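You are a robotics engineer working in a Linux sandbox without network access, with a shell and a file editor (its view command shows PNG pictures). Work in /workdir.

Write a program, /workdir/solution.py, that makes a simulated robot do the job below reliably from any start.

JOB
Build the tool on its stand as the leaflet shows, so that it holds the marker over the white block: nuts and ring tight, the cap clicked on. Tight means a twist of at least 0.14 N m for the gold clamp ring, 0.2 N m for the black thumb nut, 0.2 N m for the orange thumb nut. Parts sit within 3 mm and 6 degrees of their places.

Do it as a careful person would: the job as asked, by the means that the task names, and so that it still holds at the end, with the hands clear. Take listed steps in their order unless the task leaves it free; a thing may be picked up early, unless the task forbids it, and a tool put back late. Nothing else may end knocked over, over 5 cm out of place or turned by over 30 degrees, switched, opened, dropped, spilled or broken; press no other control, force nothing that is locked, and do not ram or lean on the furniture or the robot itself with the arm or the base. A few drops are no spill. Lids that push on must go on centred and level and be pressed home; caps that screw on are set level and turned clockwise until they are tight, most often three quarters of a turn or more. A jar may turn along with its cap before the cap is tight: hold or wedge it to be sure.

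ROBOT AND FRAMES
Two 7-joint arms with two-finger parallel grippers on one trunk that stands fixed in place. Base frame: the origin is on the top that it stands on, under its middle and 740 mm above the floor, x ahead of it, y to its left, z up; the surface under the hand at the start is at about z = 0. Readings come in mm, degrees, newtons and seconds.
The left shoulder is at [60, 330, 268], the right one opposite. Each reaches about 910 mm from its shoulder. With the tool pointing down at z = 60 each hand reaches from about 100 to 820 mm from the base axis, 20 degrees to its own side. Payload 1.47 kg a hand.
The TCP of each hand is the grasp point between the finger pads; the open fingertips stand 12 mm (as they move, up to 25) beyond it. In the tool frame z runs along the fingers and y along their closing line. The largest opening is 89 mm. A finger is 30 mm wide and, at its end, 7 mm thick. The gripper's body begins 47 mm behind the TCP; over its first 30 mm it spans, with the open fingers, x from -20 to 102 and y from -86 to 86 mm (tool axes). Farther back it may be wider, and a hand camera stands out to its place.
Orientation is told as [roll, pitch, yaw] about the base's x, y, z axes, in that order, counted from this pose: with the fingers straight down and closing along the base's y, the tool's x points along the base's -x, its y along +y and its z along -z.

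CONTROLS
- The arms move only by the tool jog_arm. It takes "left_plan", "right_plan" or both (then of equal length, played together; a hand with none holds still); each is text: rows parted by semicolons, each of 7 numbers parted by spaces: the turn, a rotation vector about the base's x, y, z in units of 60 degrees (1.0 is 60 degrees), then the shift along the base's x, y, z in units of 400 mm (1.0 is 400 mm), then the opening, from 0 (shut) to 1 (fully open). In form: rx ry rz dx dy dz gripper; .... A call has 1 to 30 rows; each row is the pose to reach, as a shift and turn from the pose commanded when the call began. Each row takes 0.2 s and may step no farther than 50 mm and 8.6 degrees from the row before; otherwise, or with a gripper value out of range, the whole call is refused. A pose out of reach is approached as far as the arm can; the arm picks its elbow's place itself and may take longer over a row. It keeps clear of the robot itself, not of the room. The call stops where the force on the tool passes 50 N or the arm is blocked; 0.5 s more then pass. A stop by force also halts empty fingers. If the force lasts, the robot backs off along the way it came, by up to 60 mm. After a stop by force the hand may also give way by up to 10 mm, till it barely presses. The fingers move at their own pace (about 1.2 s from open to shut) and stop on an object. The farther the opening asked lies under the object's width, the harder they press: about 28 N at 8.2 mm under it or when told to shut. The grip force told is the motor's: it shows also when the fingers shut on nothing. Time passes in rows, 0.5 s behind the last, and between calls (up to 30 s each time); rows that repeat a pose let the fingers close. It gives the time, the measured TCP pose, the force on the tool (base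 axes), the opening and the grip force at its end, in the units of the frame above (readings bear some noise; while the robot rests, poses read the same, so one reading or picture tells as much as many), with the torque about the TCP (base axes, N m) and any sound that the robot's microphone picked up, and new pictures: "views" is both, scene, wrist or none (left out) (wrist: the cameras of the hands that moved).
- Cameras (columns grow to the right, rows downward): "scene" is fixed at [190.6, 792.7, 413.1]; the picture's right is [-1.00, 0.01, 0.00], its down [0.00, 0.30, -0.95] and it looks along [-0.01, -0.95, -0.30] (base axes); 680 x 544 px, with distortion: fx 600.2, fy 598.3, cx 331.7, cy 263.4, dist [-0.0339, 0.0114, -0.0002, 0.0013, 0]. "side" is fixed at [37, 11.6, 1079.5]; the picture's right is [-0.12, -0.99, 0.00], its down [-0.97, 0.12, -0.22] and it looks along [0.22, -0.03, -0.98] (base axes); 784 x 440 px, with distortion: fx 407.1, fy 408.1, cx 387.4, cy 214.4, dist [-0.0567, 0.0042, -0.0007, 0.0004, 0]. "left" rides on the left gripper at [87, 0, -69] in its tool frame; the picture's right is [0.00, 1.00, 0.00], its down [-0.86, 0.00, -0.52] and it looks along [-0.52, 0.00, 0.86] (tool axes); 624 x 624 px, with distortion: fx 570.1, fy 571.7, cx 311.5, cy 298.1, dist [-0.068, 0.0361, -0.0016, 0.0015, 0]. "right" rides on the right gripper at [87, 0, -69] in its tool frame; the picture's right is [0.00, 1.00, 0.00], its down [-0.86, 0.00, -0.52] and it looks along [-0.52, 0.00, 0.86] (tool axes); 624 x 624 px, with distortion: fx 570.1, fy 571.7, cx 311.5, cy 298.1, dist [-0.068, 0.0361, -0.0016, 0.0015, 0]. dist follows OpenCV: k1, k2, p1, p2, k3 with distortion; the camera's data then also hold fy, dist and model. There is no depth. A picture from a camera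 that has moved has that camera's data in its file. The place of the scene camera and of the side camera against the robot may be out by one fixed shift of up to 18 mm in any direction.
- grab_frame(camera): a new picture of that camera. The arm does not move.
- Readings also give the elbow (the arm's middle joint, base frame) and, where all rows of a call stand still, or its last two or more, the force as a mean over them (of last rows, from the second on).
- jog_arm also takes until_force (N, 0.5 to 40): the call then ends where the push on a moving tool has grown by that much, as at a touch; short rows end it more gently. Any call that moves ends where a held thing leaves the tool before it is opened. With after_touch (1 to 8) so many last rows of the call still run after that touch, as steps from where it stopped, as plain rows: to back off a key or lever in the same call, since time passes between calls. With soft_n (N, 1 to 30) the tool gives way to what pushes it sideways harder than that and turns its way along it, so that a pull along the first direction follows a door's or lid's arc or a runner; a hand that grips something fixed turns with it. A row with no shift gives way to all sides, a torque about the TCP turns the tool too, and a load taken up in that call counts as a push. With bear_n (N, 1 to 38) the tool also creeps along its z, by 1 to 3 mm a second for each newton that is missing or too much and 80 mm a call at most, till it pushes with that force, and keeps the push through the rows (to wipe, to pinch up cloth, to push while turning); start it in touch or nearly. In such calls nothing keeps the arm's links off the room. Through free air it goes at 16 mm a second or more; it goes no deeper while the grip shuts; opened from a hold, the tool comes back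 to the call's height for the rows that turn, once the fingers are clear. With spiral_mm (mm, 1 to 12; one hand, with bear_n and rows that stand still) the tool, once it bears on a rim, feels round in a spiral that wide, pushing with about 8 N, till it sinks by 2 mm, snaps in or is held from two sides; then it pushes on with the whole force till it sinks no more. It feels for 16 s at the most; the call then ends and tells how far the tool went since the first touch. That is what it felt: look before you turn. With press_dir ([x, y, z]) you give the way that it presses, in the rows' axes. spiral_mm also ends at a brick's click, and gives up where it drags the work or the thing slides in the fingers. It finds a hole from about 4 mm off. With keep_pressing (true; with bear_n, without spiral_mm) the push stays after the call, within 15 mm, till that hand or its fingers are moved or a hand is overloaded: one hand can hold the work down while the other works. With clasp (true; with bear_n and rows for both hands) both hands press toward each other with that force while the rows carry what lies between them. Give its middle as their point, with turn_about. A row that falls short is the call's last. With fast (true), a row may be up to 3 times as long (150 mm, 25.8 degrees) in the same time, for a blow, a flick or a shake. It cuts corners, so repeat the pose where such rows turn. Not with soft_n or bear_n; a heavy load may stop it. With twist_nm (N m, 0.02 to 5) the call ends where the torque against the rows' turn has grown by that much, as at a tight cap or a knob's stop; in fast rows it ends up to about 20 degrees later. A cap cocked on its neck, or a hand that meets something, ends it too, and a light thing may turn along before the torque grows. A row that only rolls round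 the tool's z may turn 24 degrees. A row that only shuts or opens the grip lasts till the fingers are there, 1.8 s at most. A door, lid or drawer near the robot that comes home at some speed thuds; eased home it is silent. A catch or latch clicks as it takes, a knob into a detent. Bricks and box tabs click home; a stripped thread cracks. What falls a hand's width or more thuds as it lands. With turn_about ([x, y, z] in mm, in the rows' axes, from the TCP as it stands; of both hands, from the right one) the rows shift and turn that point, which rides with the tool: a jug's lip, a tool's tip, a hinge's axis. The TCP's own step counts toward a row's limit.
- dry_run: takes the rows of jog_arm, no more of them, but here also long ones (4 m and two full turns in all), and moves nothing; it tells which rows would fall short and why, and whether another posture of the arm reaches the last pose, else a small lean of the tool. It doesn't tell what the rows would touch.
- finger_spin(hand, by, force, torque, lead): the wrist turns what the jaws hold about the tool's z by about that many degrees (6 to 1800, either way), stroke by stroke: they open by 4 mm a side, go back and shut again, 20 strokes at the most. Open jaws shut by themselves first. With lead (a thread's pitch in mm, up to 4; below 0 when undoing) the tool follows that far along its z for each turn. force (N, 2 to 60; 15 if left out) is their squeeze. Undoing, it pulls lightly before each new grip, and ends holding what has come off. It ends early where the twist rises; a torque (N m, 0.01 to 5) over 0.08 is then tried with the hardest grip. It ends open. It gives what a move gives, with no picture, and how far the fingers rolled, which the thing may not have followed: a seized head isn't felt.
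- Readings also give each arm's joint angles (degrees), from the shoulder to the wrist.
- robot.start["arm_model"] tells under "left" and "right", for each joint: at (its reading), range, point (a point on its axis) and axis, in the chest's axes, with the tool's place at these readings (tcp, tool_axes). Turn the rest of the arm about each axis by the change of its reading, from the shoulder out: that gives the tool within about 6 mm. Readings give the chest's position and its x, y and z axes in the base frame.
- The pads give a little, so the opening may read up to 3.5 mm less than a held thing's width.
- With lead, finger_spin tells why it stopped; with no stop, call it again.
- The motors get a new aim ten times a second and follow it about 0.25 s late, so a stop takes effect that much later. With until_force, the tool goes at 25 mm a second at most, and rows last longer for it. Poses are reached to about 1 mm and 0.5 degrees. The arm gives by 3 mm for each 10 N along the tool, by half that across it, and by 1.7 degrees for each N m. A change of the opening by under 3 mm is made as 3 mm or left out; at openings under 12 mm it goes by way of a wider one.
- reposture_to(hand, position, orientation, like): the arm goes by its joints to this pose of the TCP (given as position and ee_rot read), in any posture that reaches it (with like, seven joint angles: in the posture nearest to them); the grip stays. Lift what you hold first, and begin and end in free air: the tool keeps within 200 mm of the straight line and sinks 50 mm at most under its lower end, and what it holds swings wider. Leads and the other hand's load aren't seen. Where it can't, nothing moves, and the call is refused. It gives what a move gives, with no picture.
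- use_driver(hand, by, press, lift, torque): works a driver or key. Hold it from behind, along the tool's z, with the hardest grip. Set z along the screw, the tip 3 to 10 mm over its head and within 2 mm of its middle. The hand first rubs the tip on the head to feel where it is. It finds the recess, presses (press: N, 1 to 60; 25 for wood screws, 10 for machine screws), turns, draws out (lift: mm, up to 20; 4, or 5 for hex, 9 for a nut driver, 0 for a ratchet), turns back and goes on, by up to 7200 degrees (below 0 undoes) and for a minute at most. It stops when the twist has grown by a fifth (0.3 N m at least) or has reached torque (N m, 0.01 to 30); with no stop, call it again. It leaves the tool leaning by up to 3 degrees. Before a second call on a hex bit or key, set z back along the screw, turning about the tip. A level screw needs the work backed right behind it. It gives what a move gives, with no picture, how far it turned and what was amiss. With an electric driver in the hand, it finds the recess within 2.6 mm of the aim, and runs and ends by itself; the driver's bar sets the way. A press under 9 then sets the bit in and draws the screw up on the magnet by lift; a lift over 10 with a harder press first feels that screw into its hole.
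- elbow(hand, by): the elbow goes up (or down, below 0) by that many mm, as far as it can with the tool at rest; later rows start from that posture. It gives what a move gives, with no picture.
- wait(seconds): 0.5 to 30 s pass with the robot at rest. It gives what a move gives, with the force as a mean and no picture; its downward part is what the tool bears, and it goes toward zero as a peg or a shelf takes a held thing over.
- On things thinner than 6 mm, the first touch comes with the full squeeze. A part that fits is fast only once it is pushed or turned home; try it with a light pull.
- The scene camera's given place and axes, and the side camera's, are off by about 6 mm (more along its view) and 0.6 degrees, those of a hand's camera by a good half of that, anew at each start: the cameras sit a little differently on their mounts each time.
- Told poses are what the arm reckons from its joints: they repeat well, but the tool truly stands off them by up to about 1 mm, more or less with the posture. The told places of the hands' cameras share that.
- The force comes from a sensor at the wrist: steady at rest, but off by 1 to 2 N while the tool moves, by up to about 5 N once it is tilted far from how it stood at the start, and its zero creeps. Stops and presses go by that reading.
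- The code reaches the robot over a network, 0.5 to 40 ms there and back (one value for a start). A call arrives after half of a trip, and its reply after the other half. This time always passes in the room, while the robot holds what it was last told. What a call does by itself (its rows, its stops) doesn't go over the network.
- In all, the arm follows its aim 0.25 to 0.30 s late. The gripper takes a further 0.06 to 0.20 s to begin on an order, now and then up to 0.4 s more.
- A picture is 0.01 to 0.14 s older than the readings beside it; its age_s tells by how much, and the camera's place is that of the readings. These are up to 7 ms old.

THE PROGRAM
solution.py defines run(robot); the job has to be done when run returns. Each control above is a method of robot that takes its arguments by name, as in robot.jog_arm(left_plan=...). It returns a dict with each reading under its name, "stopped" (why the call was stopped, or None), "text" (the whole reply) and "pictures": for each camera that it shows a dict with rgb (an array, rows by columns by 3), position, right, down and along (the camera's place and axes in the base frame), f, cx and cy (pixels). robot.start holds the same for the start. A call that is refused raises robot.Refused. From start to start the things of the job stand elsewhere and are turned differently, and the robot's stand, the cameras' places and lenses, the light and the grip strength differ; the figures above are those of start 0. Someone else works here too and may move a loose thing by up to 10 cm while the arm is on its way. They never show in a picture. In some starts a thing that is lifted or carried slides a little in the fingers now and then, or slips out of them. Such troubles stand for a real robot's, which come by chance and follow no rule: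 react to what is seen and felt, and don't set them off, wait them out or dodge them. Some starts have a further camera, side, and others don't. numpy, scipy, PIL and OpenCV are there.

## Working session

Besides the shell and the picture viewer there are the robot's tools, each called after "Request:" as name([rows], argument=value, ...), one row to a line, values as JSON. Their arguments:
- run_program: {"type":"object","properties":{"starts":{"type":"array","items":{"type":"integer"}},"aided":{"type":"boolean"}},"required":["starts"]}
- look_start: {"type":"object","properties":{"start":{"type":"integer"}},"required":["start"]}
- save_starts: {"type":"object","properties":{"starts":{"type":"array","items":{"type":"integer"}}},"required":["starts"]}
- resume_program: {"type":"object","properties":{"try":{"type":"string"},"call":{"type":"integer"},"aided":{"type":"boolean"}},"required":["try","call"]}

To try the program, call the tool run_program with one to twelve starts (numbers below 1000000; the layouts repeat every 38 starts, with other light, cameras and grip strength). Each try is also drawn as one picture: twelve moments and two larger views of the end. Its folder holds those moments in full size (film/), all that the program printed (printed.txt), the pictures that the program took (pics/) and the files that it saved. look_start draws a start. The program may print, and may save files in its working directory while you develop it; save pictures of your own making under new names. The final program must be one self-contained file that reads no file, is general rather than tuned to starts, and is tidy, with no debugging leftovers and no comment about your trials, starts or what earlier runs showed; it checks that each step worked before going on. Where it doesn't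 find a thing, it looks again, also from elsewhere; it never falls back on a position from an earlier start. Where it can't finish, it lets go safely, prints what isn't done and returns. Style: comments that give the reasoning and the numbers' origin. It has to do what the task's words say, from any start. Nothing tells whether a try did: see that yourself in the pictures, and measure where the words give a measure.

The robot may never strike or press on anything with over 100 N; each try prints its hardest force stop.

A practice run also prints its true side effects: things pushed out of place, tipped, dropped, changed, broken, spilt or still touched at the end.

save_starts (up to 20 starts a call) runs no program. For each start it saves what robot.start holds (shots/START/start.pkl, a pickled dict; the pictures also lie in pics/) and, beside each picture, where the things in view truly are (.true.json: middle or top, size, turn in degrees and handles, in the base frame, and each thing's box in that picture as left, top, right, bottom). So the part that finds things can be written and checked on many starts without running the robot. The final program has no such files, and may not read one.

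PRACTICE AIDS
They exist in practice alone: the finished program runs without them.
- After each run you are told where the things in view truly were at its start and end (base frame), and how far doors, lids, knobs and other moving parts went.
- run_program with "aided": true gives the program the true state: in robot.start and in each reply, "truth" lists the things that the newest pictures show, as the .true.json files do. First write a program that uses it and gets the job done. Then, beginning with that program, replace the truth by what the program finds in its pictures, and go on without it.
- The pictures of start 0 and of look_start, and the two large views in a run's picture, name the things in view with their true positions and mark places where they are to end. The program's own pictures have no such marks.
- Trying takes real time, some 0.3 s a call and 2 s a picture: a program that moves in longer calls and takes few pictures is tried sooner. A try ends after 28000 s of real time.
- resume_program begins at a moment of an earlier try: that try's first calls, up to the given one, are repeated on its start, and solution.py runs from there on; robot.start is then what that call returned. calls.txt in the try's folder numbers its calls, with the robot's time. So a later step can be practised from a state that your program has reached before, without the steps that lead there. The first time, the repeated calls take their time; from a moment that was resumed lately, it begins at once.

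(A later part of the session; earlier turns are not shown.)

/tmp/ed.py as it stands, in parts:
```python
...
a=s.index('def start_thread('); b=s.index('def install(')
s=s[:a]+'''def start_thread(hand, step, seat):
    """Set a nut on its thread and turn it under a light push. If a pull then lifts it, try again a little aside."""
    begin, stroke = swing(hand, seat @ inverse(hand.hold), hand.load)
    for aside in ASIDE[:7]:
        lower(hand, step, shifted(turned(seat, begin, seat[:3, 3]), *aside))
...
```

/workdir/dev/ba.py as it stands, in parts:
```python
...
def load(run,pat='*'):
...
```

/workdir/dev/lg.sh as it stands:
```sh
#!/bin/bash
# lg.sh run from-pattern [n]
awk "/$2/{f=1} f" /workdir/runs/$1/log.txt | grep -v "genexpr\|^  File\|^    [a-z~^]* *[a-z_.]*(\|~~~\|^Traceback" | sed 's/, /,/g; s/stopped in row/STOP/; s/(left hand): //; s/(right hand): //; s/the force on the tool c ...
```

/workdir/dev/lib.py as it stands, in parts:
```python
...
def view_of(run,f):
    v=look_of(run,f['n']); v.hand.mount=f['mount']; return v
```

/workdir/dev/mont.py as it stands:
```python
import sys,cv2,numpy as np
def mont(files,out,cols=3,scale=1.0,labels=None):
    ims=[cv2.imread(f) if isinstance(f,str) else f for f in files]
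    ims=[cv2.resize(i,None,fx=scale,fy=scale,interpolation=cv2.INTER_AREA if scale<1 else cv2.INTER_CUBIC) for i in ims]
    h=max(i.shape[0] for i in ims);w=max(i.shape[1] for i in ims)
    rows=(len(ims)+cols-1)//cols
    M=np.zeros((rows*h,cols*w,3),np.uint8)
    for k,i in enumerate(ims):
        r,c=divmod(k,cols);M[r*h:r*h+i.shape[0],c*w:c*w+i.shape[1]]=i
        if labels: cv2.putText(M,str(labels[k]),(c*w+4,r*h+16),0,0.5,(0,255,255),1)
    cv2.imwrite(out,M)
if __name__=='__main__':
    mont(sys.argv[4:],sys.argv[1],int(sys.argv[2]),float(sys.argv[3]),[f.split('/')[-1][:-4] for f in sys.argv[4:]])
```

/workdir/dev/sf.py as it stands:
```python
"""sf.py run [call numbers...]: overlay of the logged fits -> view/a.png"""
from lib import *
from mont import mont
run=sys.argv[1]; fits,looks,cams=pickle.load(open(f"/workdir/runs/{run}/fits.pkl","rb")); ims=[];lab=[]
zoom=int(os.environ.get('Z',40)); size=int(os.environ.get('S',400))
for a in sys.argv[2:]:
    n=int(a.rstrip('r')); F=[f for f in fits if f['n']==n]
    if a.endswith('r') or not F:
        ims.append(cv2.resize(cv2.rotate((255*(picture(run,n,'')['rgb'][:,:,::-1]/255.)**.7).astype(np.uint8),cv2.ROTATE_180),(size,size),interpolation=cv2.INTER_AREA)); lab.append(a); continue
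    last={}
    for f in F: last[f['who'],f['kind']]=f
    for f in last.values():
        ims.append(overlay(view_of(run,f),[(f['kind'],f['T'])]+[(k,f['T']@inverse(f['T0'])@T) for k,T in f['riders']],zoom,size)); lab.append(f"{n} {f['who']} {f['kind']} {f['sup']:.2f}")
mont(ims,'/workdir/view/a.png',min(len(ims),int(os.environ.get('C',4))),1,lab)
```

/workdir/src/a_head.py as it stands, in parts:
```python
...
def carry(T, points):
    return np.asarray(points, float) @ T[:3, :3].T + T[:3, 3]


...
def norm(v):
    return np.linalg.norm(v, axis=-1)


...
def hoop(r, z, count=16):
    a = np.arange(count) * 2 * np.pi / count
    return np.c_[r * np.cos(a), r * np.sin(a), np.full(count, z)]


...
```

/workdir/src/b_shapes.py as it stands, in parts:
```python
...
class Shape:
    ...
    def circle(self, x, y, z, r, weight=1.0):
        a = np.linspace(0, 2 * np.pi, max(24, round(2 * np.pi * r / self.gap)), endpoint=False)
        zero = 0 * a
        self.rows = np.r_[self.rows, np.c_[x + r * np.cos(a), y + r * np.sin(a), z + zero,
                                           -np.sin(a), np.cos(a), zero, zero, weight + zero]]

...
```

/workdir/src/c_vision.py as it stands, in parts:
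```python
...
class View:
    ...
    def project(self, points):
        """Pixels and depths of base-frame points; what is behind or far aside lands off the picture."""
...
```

```bash
cd /workdir; W=200 dev/lg.sh 027_start0 "STEP 2" 260 | grep -v " look\| rep " | cut -c1-190 | sed -n 1,110p
```

```text
STEP 2 post at call 127
  PLAN post cost 0.1 (0.4s) right pick 0.0 pitch 0 graze False open 41 thing [388.6 148.9 0.0 y48.3 t0.0] spot None
  #128 t251/353 jog r 2  [290.9,-150.1,139.7] [-0.1,0.0,-89.5] F [-0.2,0.1,0.4] M [-0.01,-0.03,0.0] w 40.3 0.1
    fit relocate post sup 0.83 d [-0.47  1.07  0.  ] [ 0.   -0.   -0.45]
  #131 t254/357 jog r 4  [388.4,149.9,104.5] [-0.1,0.0,-131.9] F [0.0,0.3,0.1] M [-0.04,-0.01,0.0] w 40.3 0.1
    fit relocate post sup 0.89 d [-0.32 -0.41  0.  ] [-0.   -0.    0.01]
  #133 t255/359 jog r 2  [388.4,149.9,104.9] [-0.1,0.0,-131.9] F [0.2,0.3,0.4] M [-0.04,0.02,0.0] w 40.3 0.0
  #134 t258/361 jog r 8 {'until_force': 8} [388.1,149.2,73.4] [-0.1,0.0,-131.9] F [0.1,-0.1,0.5] M [0.02,0.0,-0.01] w 40.3 0.0
  #135 t259/363 jog r 2  [388.1,149.2,73.4] [-0.1,0.0,-131.9] F [-0.1,0.2,0.5] M [-0.04,-0.04,0.0] w 24.9 27.5
    fit take post sup 0.87 d [ 0.2   0.13 -0.  ] [0.   0.   0.54]
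    fit take post sup 0.89 d [-0.07 -0.03  0.02] [ 0.12 -0.09  0.12]
  #137 t261/366 jog r 6  [387.5,149.1,187.9] [-0.1,0.0,-131.9] F [0.1,0.0,-0.3] M [0.01,0.0,0.0] w 24.9 27.8
 > install post
PRINT the post slipped out of the fingers
 > recover
 > find post
  #139 t266/371 jog r 2  [350.8,115.8,207.3] [-0.2,-0.2,176.2] F [0.0,-0.1,0.2] M [0.01,-0.01,-0.01] w 88.8 0.1
    leads [(0.31,[361.0,61.0,5.0],3),(0.28,[361.0,26.0,5.0],3),(0.28,[386.0,86.0,5.0],3),(0.15,[396.0,-4.0,5.0],3),(0.09,[351.0,96.0,16.0],3),(0.09,[306.0,261.0,5.0],2)]
    best_pose post [361.31  60.88   5.  ] 0.64 [376.8 97.0 11.5 y-5.4 t90.2]
    polish settle post 0.59 [368.3 22.5 12.4 y76.0 t90.0] -> [365.9 22.7 12.4 y76.0 t90.0]
  FOUND post [365.9 22.7 12.4 y76.0 t90.0] middle [370.11  59.93  12.45] 
  PLAN post cost 7.1 (3.4s) left pick 3.1 pitch -30 graze False open 41 thing [156.5 216.3 0.0 y4.0 t0.0] spot [260.0 -345.7 0.0 y120.0 t0.0]
  #148 t288/402 jog l 2  [83.5,598.3,459.7] [-0.1,0.0,-165.0] F [0.4,-0.1,0.0] M [0.02,0.06,0.0] w 40.9 0.1
    fit relocate post sup 0.82 d [-1.52  0.14 -0.  ] [ 0.    0.   -0.29]
  #153 t296/412 jog l 4  [156.4,195.8,104.7] [0.0,-30.0,94.0] F [0.2,-0.1,0.2] M [0.0,0.03,0.02] w 40.9 0.1
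    fit relocate post sup 0.88 d [-0.14  0.34 -0.  ] [ 0.   -0.   -0.24]
  #155 t297/414 jog l 2  [156.3,195.7,104.8] [0.0,-29.9,93.4] F [0.1,-0.1,0.2] M [0.01,0.01,0.0] w 40.9 0.0
  #156 t299/417 jog l 7 {'until_force': 8} [156.0,209.9,80.4] [0.0,-30.0,93.4] F [0.3,0.1,0.2] M [-0.02,0.03,0.02] w 40.3 0.0
  #157 t301/419 jog l 2  [156.1,209.9,80.4] [0.0,-30.0,93.4] F [0.3,0.0,0.5] M [-0.02,0.02,0.02] w 24.9 28.5
    fit take post sup 0.81 d [-0.11  0.47 -0.  ] [-0.    0.   -0.59]
    fit take post sup 0.86 d [-0.02 -0.04  0.01] [-0.25 -0.05  0.25]
  #159 t303/424 jog l 6  [159.6,152.4,180.2] [0.1,-30.0,93.4] F [0.2,0.0,-0.5] M [-0.01,0.02,0.01] w 24.9 28.0
 > set_down
  #160 t304/426 jog l 2  [159.6,152.1,194.8] [0.0,-30.0,93.4] F [0.2,0.0,-0.4] M [0.0,0.03,0.01] w 24.9 27.8
  #163 t308/435 jog l 2  [316.0,-312.9,180.3] [-0.2,-30.0,-149.4] F [0.7,-0.4,-0.7] M [0.06,0.09,-0.05] w 24.9 27.6
    fit measure_hold post sup 0.91 d [ 0.03  0.06 -0.03] [-0.15 -0.02 -0.26]
  #165 t310/439 jog l 3  [283.7,-331.8,120.6] [-0.1,-30.0,-149.4] F [0.5,-0.3,-0.8] M [0.04,0.08,-0.04] w 24.9 28.0
  #166 t312/443 jog l 10 {'until_force': 6} [266.2,-342.1,86.6] [-0.2,-30.0,-149.4] F [0.5,-0.2,-0.6] M [0.03,0.07,-0.03] w 24.9 27.7
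  #167 t315/446 jog l 11 {'until_force': 3} [266.3,-342.1,80.3] [-0.2,-30.0,-149.4] F [0.4,-0.3,0.4] M [0.04,0.08,-0.03] w 24.9 28.1 STOP 10 force
  #168 t316/447 jog l 2  [266.3,-342.1,80.3] [-0.2,-30.0,-149.4] F [0.4,-0.3,-0.1] M [0.04,0.06,-0.03] w 41.7 0.1
  #169 t318/449 jog l 6  [316.2,-312.8,179.8] [-0.2,-30.0,-149.4] F [0.4,-0.5,-0.1] M [0.06,0.06,-0.04] w 41.7 0.1
  PLAN post cost 4.2 (0.7s) right pick 4.1 pitch 0 graze False open 41 thing [259.8 -345.8 0.0 y120.0 t0.0] spot None
  #170 t320/451 jog l 5  [274.4,-269.4,299.3] [-0.2,-30.0,-149.3] F [0.5,-0.2,-0.3] M [0.01,0.08,-0.03] w 41.7 0.0
  #174 t330/459 jog r 2  [82.3,-599.5,459.6] [-0.1,0.1,165.1] F [0.4,0.2,0.3] M [-0.01,0.04,0.0] w 40.9 0.1
    fit relocate post sup 0.84 d [ 0.07 -1.25  0.  ] [ 0.   -0.    0.83]
  #178 t336/467 jog r 4  [259.1,-347.4,104.8] [0.1,0.0,120.7] F [0.2,0.0,0.5] M [0.01,0.01,0.0] w 40.9 0.1
    fit relocate post sup 0.91 d [-0.11  0.13 -0.  ] [ 0.   -0.    0.03]
  #180 t337/469 jog r 2  [259.2,-347.3,104.9] [0.1,0.0,120.7] F [0.2,0.2,0.6] M [-0.02,0.02,-0.01] w 40.9 0.1
  #181 t339/472 jog r 8 {'until_force': 8} [259.2,-346.9,73.1] [0.1,0.0,120.7] F [0.6,0.4,0.4] M [-0.05,0.07,0.0] w 40.9 0.1
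  #182 t341/473 jog r 2  [259.6,-346.7,73.0] [0.2,0.0,120.7] F [-0.1,0.3,0.5] M [-0.02,0.01,-0.01] w 24.9 27.7
    fit take post sup 0.85 d [-0.02  0.29 -0.  ] [0.   0.   0.18]
    fit take post sup 0.85 d [-0.09  0.01  0.01] [-0.01 -0.15 -0.05]
  #184 t342/478 jog r 6  [259.4,-346.2,188.5] [0.1,0.0,120.7] F [0.3,0.2,-0.4] M [-0.02,0.03,-0.01] w 24.9 28.0
 > install post
    fit measure_hold post sup 0.86 d [-0.04 -0.05  0.02] [ 0.03 -0.02  0.25]
    fit measure_work stand sup 0.95 d [ 0.07  0.58 -0.  ] [-0.    0.   -0.23]
 > lower post
  #187 t347/486 jog r 2  [289.7,49.6,190.1] [0.3,-0.2,-90.2] F [0.1,-0.1,-0.1] M [0.03,-0.01,0.0] w 24.9 27.8
  #188 t354/497 jog r 20 {'until_force': 6} [290.6,50.7,84.7] [0.2,-0.2,-90.1] F [0.2,0.2,0.9] M [-0.04,0.02,-0.01] w 24.9 28.1 STOP 20 force
  #189 t356/501 jog r 2  [290.6,50.6,84.7] [0.2,-0.1,-90.2] F [0.4,0.1,0.5] M [-0.02,0.04,-0.01] w 32.8 0.2
  #190 t358/503 jog r 8  [290.2,49.8,240.4] [0.3,-0.1,-90.1] F [0.1,0.2,0.1] M [-0.03,0.0,-0.01] w 32.8 0.1
 > check post
    fit measure_work stand sup 0.93 d [ 0.22 -0.13 -0.  ] [-0.    0.    0.01]
    fit sits post sup 0.81 d [0.3  0.25 0.65] [-0.2  -0.04 -0.01]
STEP 3 post at call 191
  PLAN post cost inf (3.0s)
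PRINT no way to take the post
 > recover
  PLAN post cost inf (3.0s)
PRINT no way to take the post
 > recover
  PLAN post cost inf (2.9s)
PRINT no way to take the post
 > recover
  PLAN post cost inf (2.9s)
PRINT no way to take the post
 > recover
  PLAN post cost inf (3.0s)
PRINT no way to take the post
 > recover
  PLAN post cost inf (3.0s)
PRINT no way to take the post
 > recover
  PLAN post cost inf (3.0s)
PRINT no way to take the post
 > recover
  PLAN post cost inf (3.0s)
PRINT no way to take the post
 > recover
  PLAN post cost inf (3.0s)
PRINT no way to take the post
 > recover
  PLAN post cost inf (2.8s)
PRINT no way to take the post
 > recover
    raise Trouble(f"the {step.kind} could not be put on")
<run_path>.Trouble: the post could not be put on

PRINT ENDED at step 3 Trouble('the post could not be put on')
left [-0.67 -1.73  3.39] [ 0.17 -0.03  0.16]
right [ 0.23  1.32 -0.98] [ 0.37  0.32 -0.27]
```

Request:
resume_program(try="027_start3", call=1102)

```text
start 3: the program ran to its end; ended at 2324 s after 100 calls; force stops 0; side effects: ts ring is still touched; picture: runs/029_start3/film.png
truly, at the start (base frame, mm): block mount middle [338.0, -277.0, 17.0], turned -33.0 degrees; white sample block middle [199.0, -356.0, 21.0], turned 41.0 degrees; profile post middle [190.0, 302.0, 38.0], turned -99.0 degrees; profile post middle [266.0, 385.0, 38.0], turned -95.0 degrees; tool body middle [389.0, 226.0, 54.0], turned 93.0 degrees; guide rod middle [443.0, -138.0, 52.0], turned -90.0 degrees; coil spring middle [445.0, -212.0, 37.0], turned -90.0 degrees; guide rod middle [443.0, -178.0, 52.0], turned -90.0 degrees; coil spring middle [445.0, -247.0, 37.0], turned -90.0 degrees; marker carriage middle [434.0, 39.0, 18.0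], turned -138.0 degrees; green spring plate middle [193.0, -175.0, 6.0], turned 167.0 degrees; tracing marker middle [445.0, -322.0, 84.0], turned -90.0 degrees; black thumb nut middle [479.0, 263.0, 8.0], turned -34.0 degrees; black thumb nut middle [401.0, -77.0, 8.0], turned 95.0 degrees; orange thumb nut middle [329.0, 447.0, 8.0], turned -49.0 degrees; gold clamp ring middle [251.0, -496.0, 8.0], turned 58.0 degrees
truly, at the end (base frame, mm): block mount middle [290.0, -50.0, 29.0], turned -90.0 degrees; white sample block middle [290.0, -50.0, 57.0], turned -90.0 degrees; profile post middle [290.0, 96.0, 49.0], turned 180.0 degrees; profile post middle [290.0, 150.0, 49.0], turned 0.0 degrees; tool body middle [290.0, 66.0, 141.0], turned -90.0 degrees; guide rod middle [275.0, -12.0, 138.0], turned 105.0 degrees; coil spring middle [275.0, -12.0, 158.0], turned 90.0 degrees; guide rod middle [303.0, -13.0, 138.0], turned -45.0 degrees; coil spring middle [303.0, -12.0, 158.0], turned 122.0 degrees; marker carriage middle [289.0, -38.0, 129.0], turned -90.0 degrees; green spring plate middle [289.0, -3.0, 182.0], turned -90.0 degrees; tracing marker middle [289.0, -61.0, 143.0], turned -123.0 degrees; black thumb nut middle [290.0, 150.0, 108.0], turned 109.0 degrees; black thumb nut middle [290.0, 95.0, 108.0], turned 50.0 degrees; orange thumb nut middle [290.0, 8.0, 195.0], turned -52.0 degrees; gold clamp ring middle [287.0, -67.0, 220.0], turned -23.0 degrees
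-- [0. 0.]
[0.98 0.57] 32.7 -> 4.9 [0.66 0.8 ] [-0.9  0.3  1.4] 6.9  it sank and bears again, or is held fro
[1.03 0.91] 5.1 -> 2.0 [-0.1  -2.22] [-1.2 -0.8  1.1] 11.8  it sank and bears again, or is held fro
-- [0.8 0. ]
[1.13 1.43] 59.3 -> 54.8 [3.54 4.29] [-2.4 -0.7  8.9] 17.1 
[3.08 3.86] 53.6 -> 52.2 [5.84 4.07] [-1.7  0.2  6.6] 17.2 
[5.57 3.71] 52.5 -> 49.4 [8.82 2.36] [-3.5  1.2  7.1] 17.2 
[8.17 2.07] 49.9 -> 49.1 [8.42 1.18] [-2.3  0.7  6.6] 17.1 
-- [-0.4   0.69]
[0.48 1.72] 67.1 -> 48.9 [0.69 3.07] [-0.8  0.3  1.4] 4.1  it sank and bears again, or is held fro
[0.99 3.87] 49.0 -> 48.2 [0.45 3.93] [-0.5 -0.7  8.7] 17.2 
[0.65 3.34] 47.3 -> 44.8 [0.   3.99] [-0.7 -0.1  7.8] 17.4 
[0.74 5.44] 44.6 -> 44.3 [0.56 6.39] [-0.6 -0.3  8.3] 17.1 
-- [-0.4  -0.69]
[ 0.43 -0.78] 64.7 -> 64.3 [-0.27 -0.68] [-0.1  0.1  6.9] 17.2 
[-0.48  0.39] 64.5 -> 64.3 [-2.02  0.33] [ 0.  -0.2  8.6] 17.1 
[-2.32  0.38] 64.6 -> 64.1 [-4.82  0.16] [-0.1  0.1  8.8] 17.2 
[-4.68  0.17] 64.5 -> 63.9 [-5.56 -0.46] [ 0.2 -0.1  8. ] 17.1 
-- [1.6 0. ]
[1.72 0.93] 64.6 -> 64.1 [2.09 0.79] [ 0.  -0.1  8.4] 17.1 
[1.93 0.22] 64.5 -> 64.0 [ 1.38 -1.04] [-0.2  0.5  7.9] 17.1 
[ 1.43 -0.64] 64.3 -> 63.8 [ 0.73 -2.08] [0.  0.5 6.9] 17.2 
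[ 0.33 -2.48] 64.2 -> 63.7 [ 0.88 -2.33] [-0.1  0.4  6.8] 17.1 
-- [0.49 1.52]
[0.96 1.62] 64.4 -> 64.2 [1.94 2.94] [-0.2  0.1  8.6] 17.2 
[3.08 3.68] 64.5 -> 64.0 [4.25 4.3 ] [-0.2  0.2  8.9] 17.2 
[4.03 3.76] 64.3 -> 45.4 [2.06 3.29] [-0.5  0.3  1.1] 16.6  it sank and bears again, or is held fro
[2.07 3.39] 45.2 -> 44.0 [5.67 4.41] [-2.5  0.8  7. ] 17.2 
-- [-1.29  0.94]
[-0.78  0.87] 64.6 -> 64.0 [-1.16  1.83] [-0.1  0.   6.8] 17.1 
[-1.68  1.16] 64.3 -> 63.8 [-2.12  0.71] [ 0.2 -0.2  6.8] 17.1 
[-2.07  0.32] 64.2 -> 63.8 [-3.31  0.73] [0.2 0.1 7.7] 17.2 
[-3.63  0.66] 64.2 -> 63.9 [-4.67 -1.08] [0.3 0.3 6.5] 17.1 
-- [-1.29 -0.94]
[-1.42 -1.14] 64.3 -> 63.8 [ 1.74 -0.46] [-0.7 -0.2  8.2] 17.1 
[ 1.77 -0.78] 64.1 -> 63.5 [ 0.58 -1.74] [-0.3 -0.3  8.9] 17.1 
[ 0.57 -2.04] 63.8 -> 63.8 [-1.03 -1.22] [ 0.  -0.1  8.3] 17.1 
[-1.17 -0.91] 64.1 -> 63.8 [-2.11 -2.98] [0.3 0.3 6.7] 17.2 
-- [ 0.49 -1.52]
[ 1.13 -1.32] 64.4 -> 63.9 [ 0.56 -1.02] [-0.5 -0.3  7.8] 17.1 
[-0.17 -1.18] 64.3 -> 63.8 [-1.33 -0.78] [ 0.  -0.1  8.2] 17.2 
[-0.92 -1.27] 64.2 -> 63.8 [-2.32 -2.02] [0.  0.1 7.9] 17.1 
[-2.32 -2.59] 64.1 -> 63.6 [-1.91 -4.19] [-0.3  0.5  7.7] 17.3
```

```bash
cd /workdir; cat dev/fake.py; S=520 C=3 python dev/sf.py 027_start0 142r 144r 146r 147r 143r 145r 2>&1 | tail -1; grep -n "look" runs/027_start0/log.txt | sed -n '/#13[89]\|#14[0-8]/p'
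```

```text
"""a kinematic stand-in for the robot, for planning checks"""
import sys,io; sys.path.insert(0,'/workdir/dev')
from lib import *
class Refused(Exception): pass
class Fake:
    Refused=Refused
    def __init__(s,i):
        s.start=pickle.load(open(f'/workdir/shots/{i%38}/start.pkl','rb')); s.r=dict(s.start)
        s.arm={h:Arm(s.start['arm_model'][h],pose(*s.start['chest position'])) for h in('left','right')}; s.n=0
    def setq(s,h,q,T):
        s.r=dict(s.r); s.r[h+'_joint angles']=list(q); s.r[h+'_position']=list(T[:3,3]); s.r[h+'_ee_rot']=list(Rotation.from_matrix((T@DOWN)[:3,:3]).as_euler('xyz',degrees=True)); s.r['stopped']=None; s.n+=1
        return s.r
    def reposture_to(s,hand,position,orientation,like): return s.setq(hand,like,pose(*position,*orientation[::-1])@DOWN)
    def jog_arm(s,**k):
        h='left' if 'left_plan' in k else 'right'; row=np.array(k[h+'_plan'].split(';')[-1].split(),float)
        T=pose(*s.r[h+'_position'],*s.r[h+'_ee_rot'][::-1])@DOWN; T=twisted(T,np.r_[row[3:6]*400,np.radians(row[:3]*60)],T[:3,3])
        Q=s.arm[h].postures(T); q=Q[norm(Q-s.r[h+'_joint angles']).argmin()]; s.setq(h,q,T); s.r[h+'_grip_width']=row[6]*88.8; return s.r
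    def dry_run(s,**k): return {'stopped':None}
    def grab_frame(s,camera): return {'pictures':s.start['pictures']}
def load_state(run,name):
    st=pickle.load(open(f'/workdir/runs/{run}/state_{name}.pkl','rb')); r=Fake(int(run.split('start')[1]))
    class Loader(pickle.Unpickler):
        def persistent_load(self,p): return m.__dict__[p[1]] if p[0]=='c' else SHAPES[p[1]] if p[0]=='s' else r
    cell,saved=Loader(io.BytesIO(st['blob'])).load(); r.r.update(cell.readings)
    for h in cell.hands: r.arm[h.side]=h.arm
    steps=leaflet(cell.stand)
    for s,d in zip(steps,saved): s.__dict__.update(d)
    return cell,steps
def P(T): return None if T is None else '[%.1f %.1f %.1f y%.1f t%.1f]' % (*T[:3, 3], yaw_of(T), tilt_of(T))
np.set_printoptions(precision=2,suppress=True,linewidth=200)
ValueError: 142 is not in list
248:  #141 look right
250:  #143 look right
252:  #145 look right
```

View /workdir/runs/029_start3/film.png

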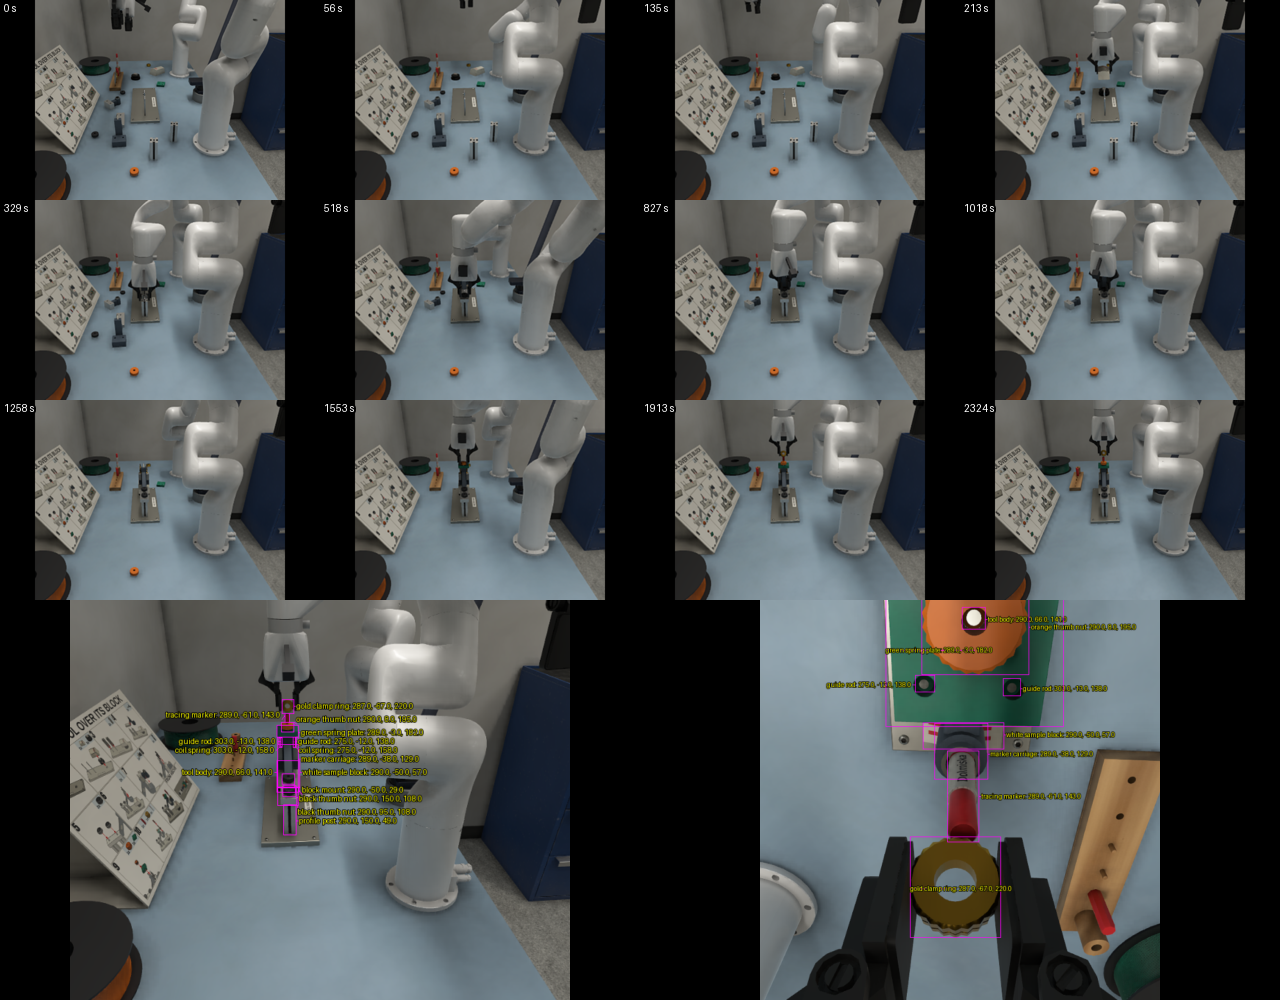

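```bash
cd /workdir; grep -n "#11[0-3][0-9] " runs/029_start3/log.txt | cut -c1-330 | sed -n 12,36p;  grep -n "look" runs/027_start3/log.txt | sed -n '/#11[0-4]/p' | tr '\n' ' '; S=520 C=3 python dev/sf.py 027_start3 1116r 1119r 1128r 1132r 1140r 1145r
```

```text
17:  #1114 t1708/2068 rep r 1  [365.1, -307.1, 212.4] [0.1, 0.0, 135.4] F [-0.5, 0.2, -0.4] M [-0.06, -0.06, 0.01] w 27.4 25.7
18:  #1115 t1710/2074 rep r 1  [291.1, -61.8, 274.5] [0.0, -0.1, -88.8] F [-0.5, 0.4, -0.1] M [-0.09, -0.07, 0.01] w 27.4 26.3
19:  #1116 look right
22:  #1117 t1712/2078 jog r 2  [291.1, -62.2, 242.0] [0.1, 0.0, -89.0] F [-0.5, 0.7, -0.1] M [-0.12, -0.07, 0.01] w 27.4 25.7
23:  #1118 t1715/2088 jog r 25 {'until_force': 5} [292.0, -60.9, 204.4] [0.1, 0.0, -89.0] F [-0.9, 0.4, 0.8] M [-0.1, -0.09, 0.0] w 27.4 25.9 stopped in row 13 (right hand): the force on the tool changed by as much as was asked; the commanded pose now lies on the row's line, as far along as the tool got
24:  #1119 t1722/2113 jog r 2 {'bear_n': 8, 'spiral_mm': 2.5} [292.0, -60.5, 176.6] [-0.5, -0.3, -89.0] F [-0.9, 0.3, 1.4] M [-0.1, -0.04, 0.01] w 27.4 25.8 the right tool went since the first touch: [0.5, 0.5, -27.3] stopped in row 2 (right hand): it sank and bears again, or is held from two sides; the commanded pose is now the
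25:  #1120 t1724/2117 jog r 6 {'until_force': 5} [292.1, -60.4, 176.8] [0.0, -0.3, -88.9] F [-0.7, 0.4, 1.2] M [-0.11, -0.04, 0.01] w 27.4 25.1 stopped in row 4 (right hand): the force on the tool changed by as much as was asked; the commanded pose now lies on the row's line, as far along as the tool got
26:  #1121 t1735/2148 jog r 2 {'bear_n': 8, 'spiral_mm': 2.5} [291.1, -64.5, 173.7] [-0.2, 1.5, -88.7] F [-1.2, -0.8, 1.1] M [-0.21, -0.05, 0.0] w 27.4 25.6 the right tool went since the first touch: [-1.2, -4.3, -3.0] stopped in row 2 (right hand): it sank and bears again, or is held from two sides; the commanded pose is now th
27:  #1122 t1738/2153 jog r 8  [291.0, -64.4, 241.6] [-0.1, 1.7, -88.7] F [-0.6, 0.8, -0.4] M [-0.13, -0.08, 0.01] w 27.4 25.6
28:  #1123 t1738/2154 jog r 2  [291.8, -60.4, 241.4] [0.2, 0.1, -88.9] F [-0.5, 0.6, -0.5] M [-0.11, -0.07, 0.01] w 27.4 25.8
29:  #1124 t1740/2158 jog r 25 {'until_force': 5} [292.1, -60.1, 231.0] [0.2, 0.1, -88.9] F [-0.6, 0.4, 0.5] M [-0.09, -0.07, 0.0] w 27.4 25.2 stopped in row 5 (right hand): the force on the tool changed by as much as was asked; the commanded pose now lies on the row's line, as far along as the tool got
30:  #1125 t1757/2205 jog r 2 {'bear_n': 8, 'spiral_mm': 2.5} [294.6, -57.4, 226.5] [0.0, 0.4, -90.2] F [-2.4, -0.7, 8.9] M [-0.16, -0.01, 0.01] w 27.4 25.9 the right tool went since the first touch: [1.6, 2.0, -4.1]
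31:  #1126 t1759/2208 jog r 21 {'until_force': 5} [294.1, -57.5, 225.3] [0.1, -0.2, -87.9] F [-0.6, 0.4, 0.2] M [-0.08, -0.06, 0.01] w 27.0 25.8 stopped in row 4 (right hand): the force on the tool changed by as much as was asked; the commanded pose now lies on the row's line, as far along as the tool got
32:  #1127 t1776/2255 jog r 2 {'bear_n': 8, 'spiral_mm': 2.5} [296.7, -57.3, 223.9] [0.4, -0.2, -88.4] F [-1.7, 0.2, 6.6] M [-0.15, -0.01, -0.01] w 27.0 25.7 the right tool went since the first touch: [2.1, 0.2, -0.6]
33:  #1128 t1777/2258 jog r 18 {'until_force': 5} [296.7, -57.7, 224.2] [-0.1, -0.1, -88.4] F [-0.6, 0.5, -0.4] M [-0.09, -0.07, 0.01] w 27.0 25.7 stopped in row 2 (right hand): the force on the tool changed by as much as was asked; the commanded pose now lies on the row's line, as far along as the tool got
34:  #1129 t1794/2308 jog r 2 {'bear_n': 8, 'spiral_mm': 2.5} [300.0, -59.0, 221.1] [-0.2, -0.2, -87.6] F [-3.5, 1.2, 7.1] M [-0.13, 0.02, -0.02] w 27.0 25.2 the right tool went since the first touch: [2.1, -1.5, -1.1]
35:  #1130 t1795/2310 jog r 17 {'until_force': 5} [299.3, -59.4, 221.6] [-0.1, 0.0, -88.1] F [-1.5, 1.3, 0.3] M [-0.1, -0.03, 0.0] w 27.0 26.2 stopped in row 1 (right hand): the force on the tool changed by as much as was asked; the commanded pose now lies on the row's line, as far along as the tool got
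36:  #1131 t1812/2355 jog r 2 {'bear_n': 8, 'spiral_mm': 2.5} [299.6, -60.4, 220.8] [-0.2, 0.2, -89.4] F [-2.3, 0.7, 6.6] M [-0.1, 0.01, 0.0] w 27.0 26.0 the right tool went since the first touch: [-0.5, -1.0, -0.3]
37:  #1132 t1814/2358 jog r 4  [299.0, -61.5, 237.1] [-0.4, -0.1, -88.7] F [-0.4, 0.4, -0.6] M [-0.09, -0.05, 0.0] w 27.0 26.3
38:  #1133 t1815/2361 jog r 2  [290.8, -60.8, 241.5] [0.1, -0.1, -88.7] F [-0.5, 0.6, -0.3] M [-0.1, -0.06, 0.0] w 27.0 26.2
39:  #1134 t1816/2364 jog r 25 {'until_force': 5} [291.5, -59.7, 238.8] [0.1, -0.1, -88.7] F [-0.6, 0.5, 0.5] M [-0.09, -0.07, 0.01] w 27.0 25.7 stopped in row 2 (right hand): the force on the tool changed by as much as was asked; the commanded pose now lies on the row's line, as far along as the tool got
40:  #1135 t1820/2374 jog r 2 {'bear_n': 8, 'spiral_mm': 2.5} [291.6, -58.4, 220.6] [0.3, 0.0, -88.7] F [-0.8, 0.3, 1.4] M [-0.08, -0.1, 0.01] w 27.0 25.8 the right tool went since the first touch: [-0.2, 0.8, -17.8] stopped in row 2 (right hand): it sank and bears again, or is held from two sides; the commanded pose is now the 
41:  #1136 t1821/2377 jog r 18 {'until_force': 5} [291.9, -57.6, 220.7] [0.3, 0.0, -88.7] F [-0.6, 0.5, 1.1] M [-0.11, -0.05, 0.0] w 27.0 26.3 stopped in row 1 (right hand): the force on the tool changed by as much as was asked; the commanded pose now lies on the row's line, as far along as the tool got
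42:  #1137 t1838/2425 jog r 2 {'bear_n': 8, 'spiral_mm': 2.5} [291.3, -57.7, 219.9] [0.4, 0.3, -89.6] F [-0.5, -0.7, 8.7] M [-0.12, -0.07, -0.01] w 27.0 25.7 the right tool went since the first touch: [-1.0, 0.2, -0.4]
43:  #1138 t1839/2428 jog r 17 {'until_force': 5} [291.4, -58.3, 219.0] [0.6, 0.3, -89.0] F [-0.3, 0.5, -0.3] M [-0.08, -0.04, 0.0] w 27.4 25.9 stopped in row 1 (right hand): the force on the tool changed by as much as was asked; the commanded pose now lies on the row's line, as far along as the tool got
179:  #111 look right 186:  #114 look right 1516:  #1106 look right 1519:  #1108 look right 1524:  #1112 look right 1531:  #1116 look right 1541:  #1119 look right 1555:  #1128 look right 1563:  #1132 look right 1571:  #1136 look right 1579:  #1140 look right 1591:  #1145 look right 
```

View /workdir/view/a.png

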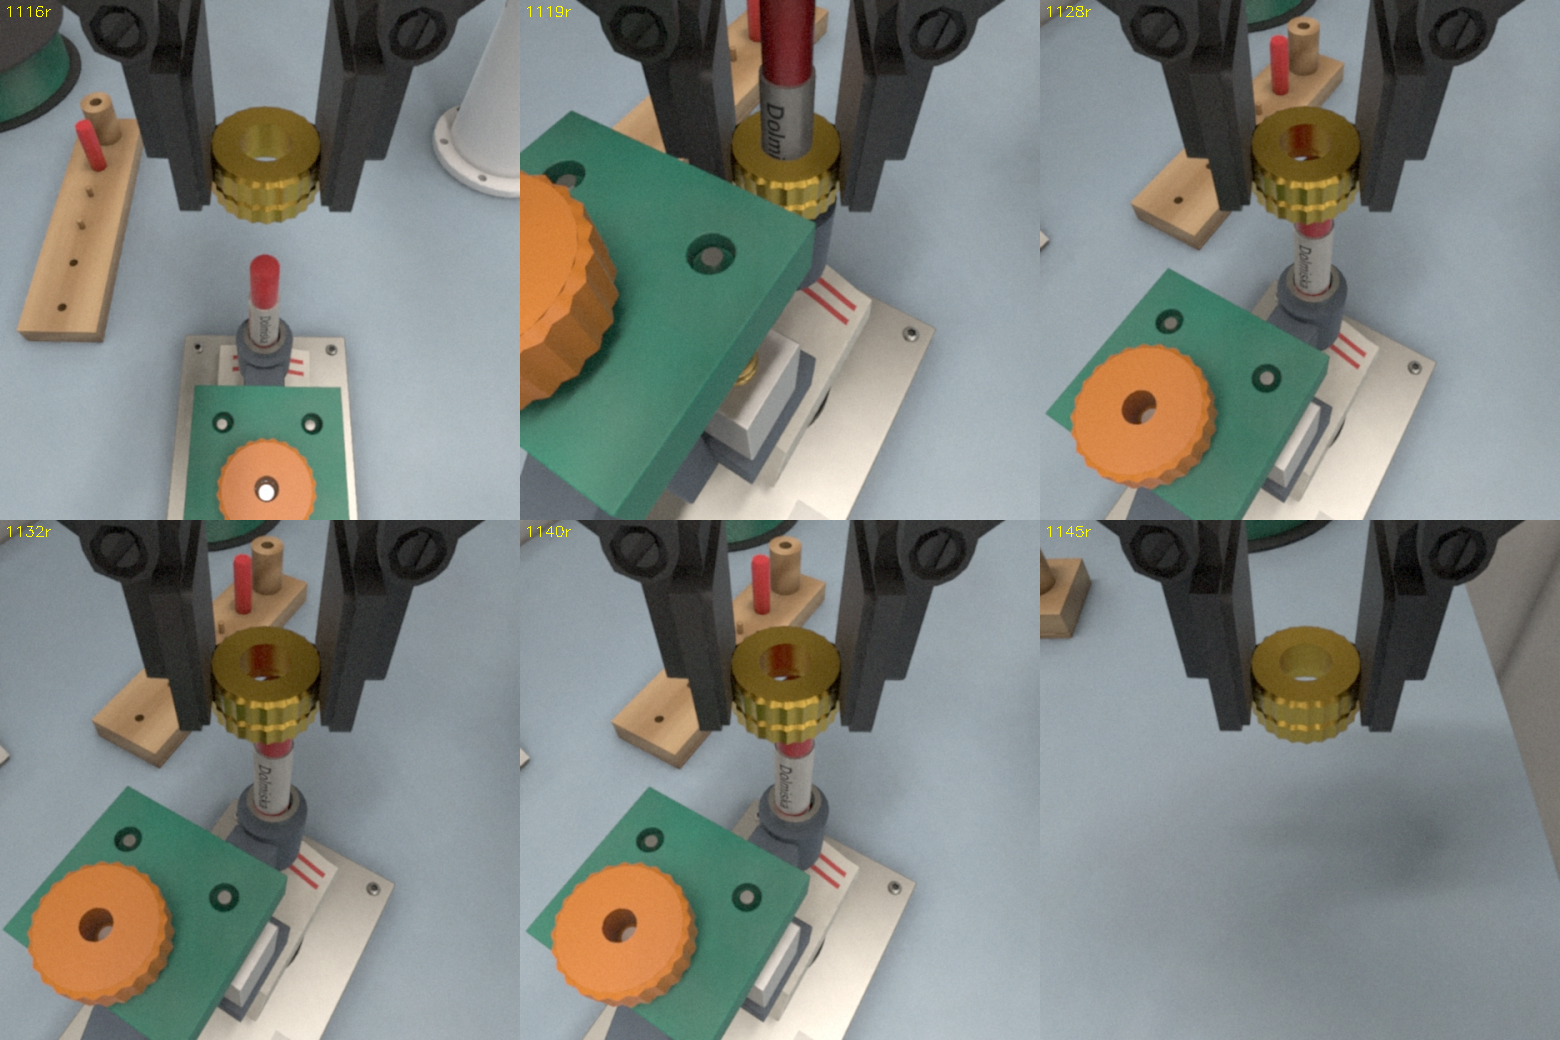

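```bash
cd /workdir; S=520 C=3 Z=25 python dev/sf.py 027_start1 568 572 618
```

```text
(no output)
```

View /workdir/view/a.png

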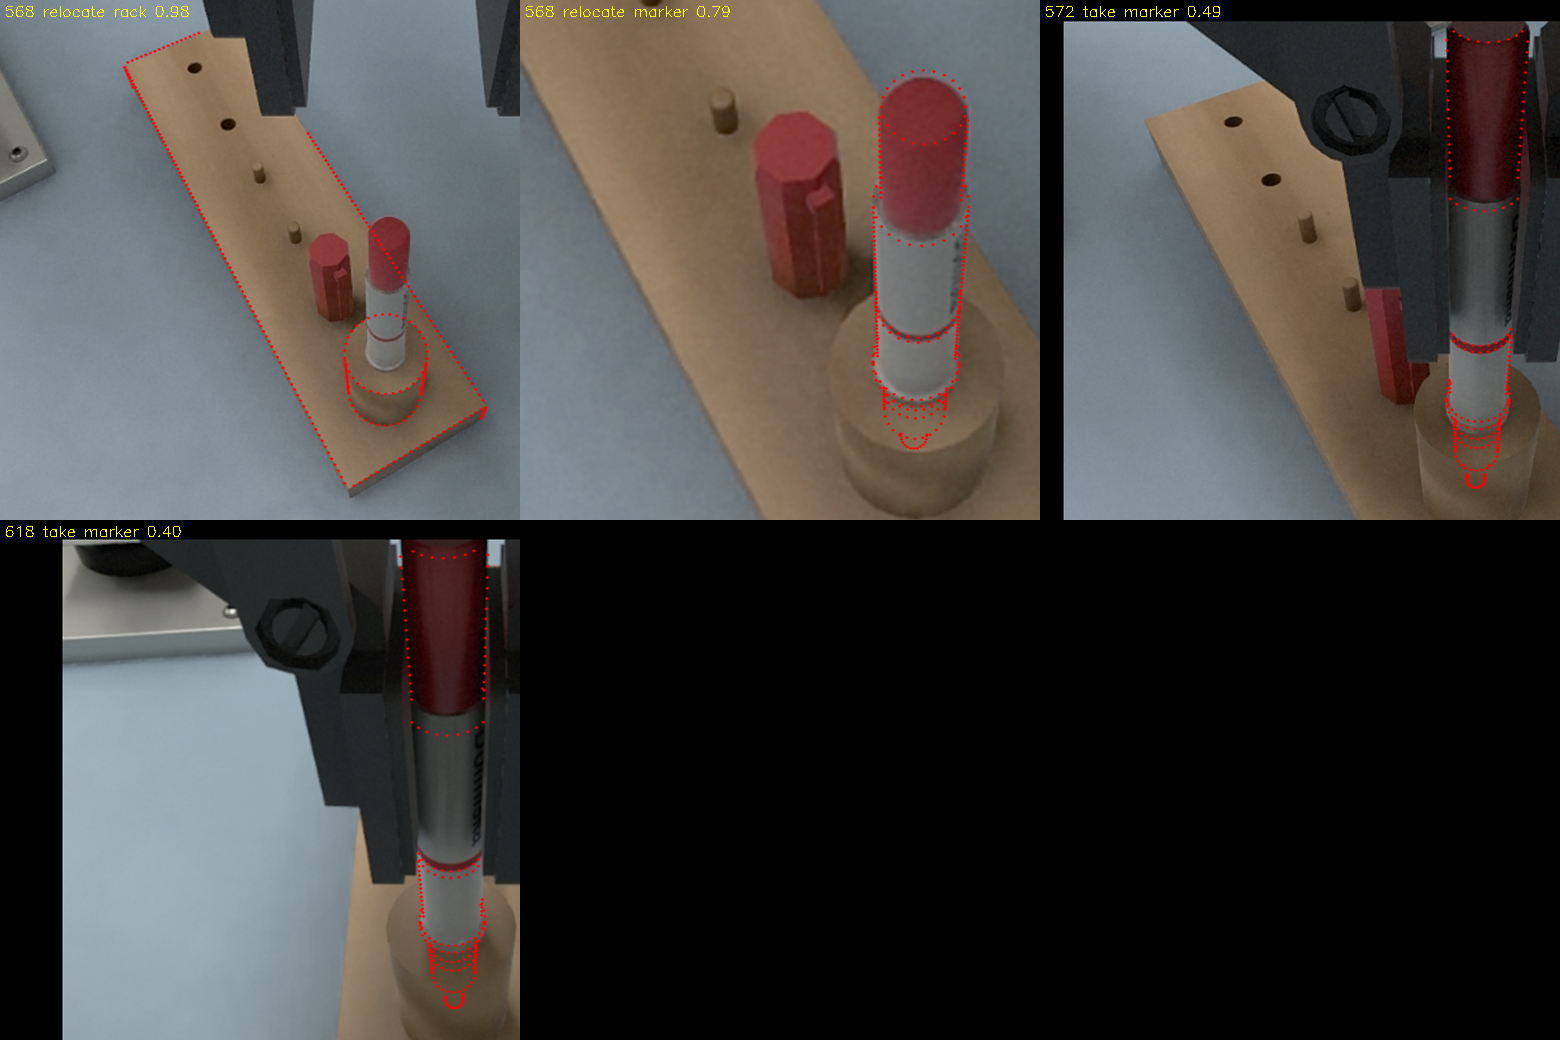

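```bash
cd /workdir; cat dev/lib.py; cat > dev/t15.py <<'E'
from lib import *
from mont import mont
# per-feature offsets of the marker model, in views where it stands in the rack or the holder
out=[]
for run in ('027_start1','027_start10','027_start3'):
    fits,looks,cams=pickle.load(open(f"/workdir/runs/{run}/fits.pkl","rb"))
    for f in fits:
        if f['kind']=='marker' and f['who'] in('relocate',) and f['sup']>0.6: out.append((run,f))
ims=[]
for run,f in out[:4]:
    v=view_of(run,f); T=f['T0']
    px=v.project(carry(T,[(0,0,z) for z in (35,125)]))[0]; c=px.mean(0); h=int(norm(px[0]-px[1])*0.7)
    Z=5; im=cv2.resize(cv2.getRectSubPix(v.rgb[:,:,::-1].copy(),(2*h,2*h),tuple(c)),None,fx=Z,fy=Z,interpolation=cv2.INTER_CUBIC)
    for z,r in ((122,4.8),(97,6.1),(97,5.1),(63,6.1),(65,6.1),(40,6.85),(37,6.85)):
        for p in v.project(carry(T,hoop(r,z,24)))[0]: cv2.circle(im,tuple(((p-c+h-0.5+0.5)*Z).astype(int)),1,(0,255,0),-1)
    ims.append(cv2.resize(cv2.rotate(im,cv2.ROTATE_180),(800,800)))
mont(ims,'/workdir/view/a.png',2,1,['']*4)
E
cd dev; python t15.py
```

```text
"""loads the src parts as one module namespace"""
import glob,sys,types,pickle,os,json
m=types.ModuleType('sol')
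for f in sorted(glob.glob('/workdir/src/[a-y]_*.py')): exec(compile(open(f).read(),f,'exec'),m.__dict__)
globals().update({k:v for k,v in m.__dict__.items() if not k.startswith('__')})
class FakeHand:
    def __init__(s,e=np.zeros(6)):
        s.at=None; s.mount=np.eye(4); s.mount[:3,3]=e[:3]; s.mount[:3,:3]=Rotation.from_rotvec(e[3:],degrees=True).as_matrix()
    def reading(s,name): return s.at
def told_view(p,h,opening=88.8,at=None):
    class H:
        side=getattr(h,'side','')
        def reading(s,n): return np.array(p['position'])-np.c_[p['right'],p['down'],p['along']]@CAMERA[:3,:3].T@CAMERA[:3,3] if at is None else at
    v=View(p,H(),opening); v.hand=h; return v
def look_of(run,n):
    side,mount,opening,*at=pickle.load(open(f'/workdir/runs/{run}/fits.pkl','rb'))[2][n]
    h=FakeHand(); h.mount=mount; h.side=side; return told_view(picture(run,n,side),h,opening,*at)
def overlay(view,items,zoom=None,size=620,gamma=.7,rot=True):
    im=(255*(view.rgb[:,:,::-1]/255.)**gamma).astype(np.uint8); P=[]
    for it in items:
        sh,T=it[:2]; sh=SHAPES[sh] if isinstance(sh,str) else sh
        s=Sight(view,sh,T); P.append(view.project(carry(T,s.points))[0])
    A=np.concatenate(P) if P else np.zeros((0,2))
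    if zoom and len(A): lo=A.min(0)-zoom; hi=A.max(0)+zoom
    else: lo=np.zeros(2); hi=view.size
    z=size/max(hi-lo); im=cv2.warpAffine(im,np.array([[z,0,-z*lo[0]],[0,z,-z*lo[1]]]),(size,size),flags=cv2.INTER_CUBIC)
    for k,p in enumerate(P):
        for u in (p-lo)*z: cv2.circle(im,(int(u[0]*16),int(u[1]*16)),12,[(0,0,255),(0,255,0),(255,0,255),(0,255,255)][k%4],-1,cv2.LINE_AA,4)
    return cv2.rotate(im,cv2.ROTATE_180) if rot else im
NAMES={'block mount':'mount','white sample block':'block','profile post':'post','tool body':'body','marker carriage':'carriage','green spring plate':'plate','black thumb nut':'black nut','orange thumb nut':'orange nut','gold clamp ring':'ring','guide rod':'rod','coil spring':'spring','tracing marker':'marker','red pen cap':'cap'}
def truth(i):
    T={}
    for c in ['side','scene','left','right']:
        for t in json.load(open(f'/workdir/shots/{i%38}/pics/000_{c}.true.json'))['things']:
            T[(t['name'],tuple(t['centre']))]=(NAMES[t['name']],np.array(t['centre']),t['yaw'])
    return list(T.values())
def picture(run,n,side):
    looks=pickle.load(open(f'/workdir/runs/{run}/fits.pkl','rb'))[1]
    f=sorted(glob.glob(f'/workdir/runs/{run}/pics/*.json'),key=lambda f:int(os.path.basename(f).split('_')[0]))[looks.index(n)-len(looks)][:-5]
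    p=json.load(open(f+'.json')); p['rgb']=cv2.imread(f+'.png')[:,:,::-1].copy(); return p
def view_of(run,f):
    v=look_of(run,f['n']); v.hand.mount=f['mount']; return v
```

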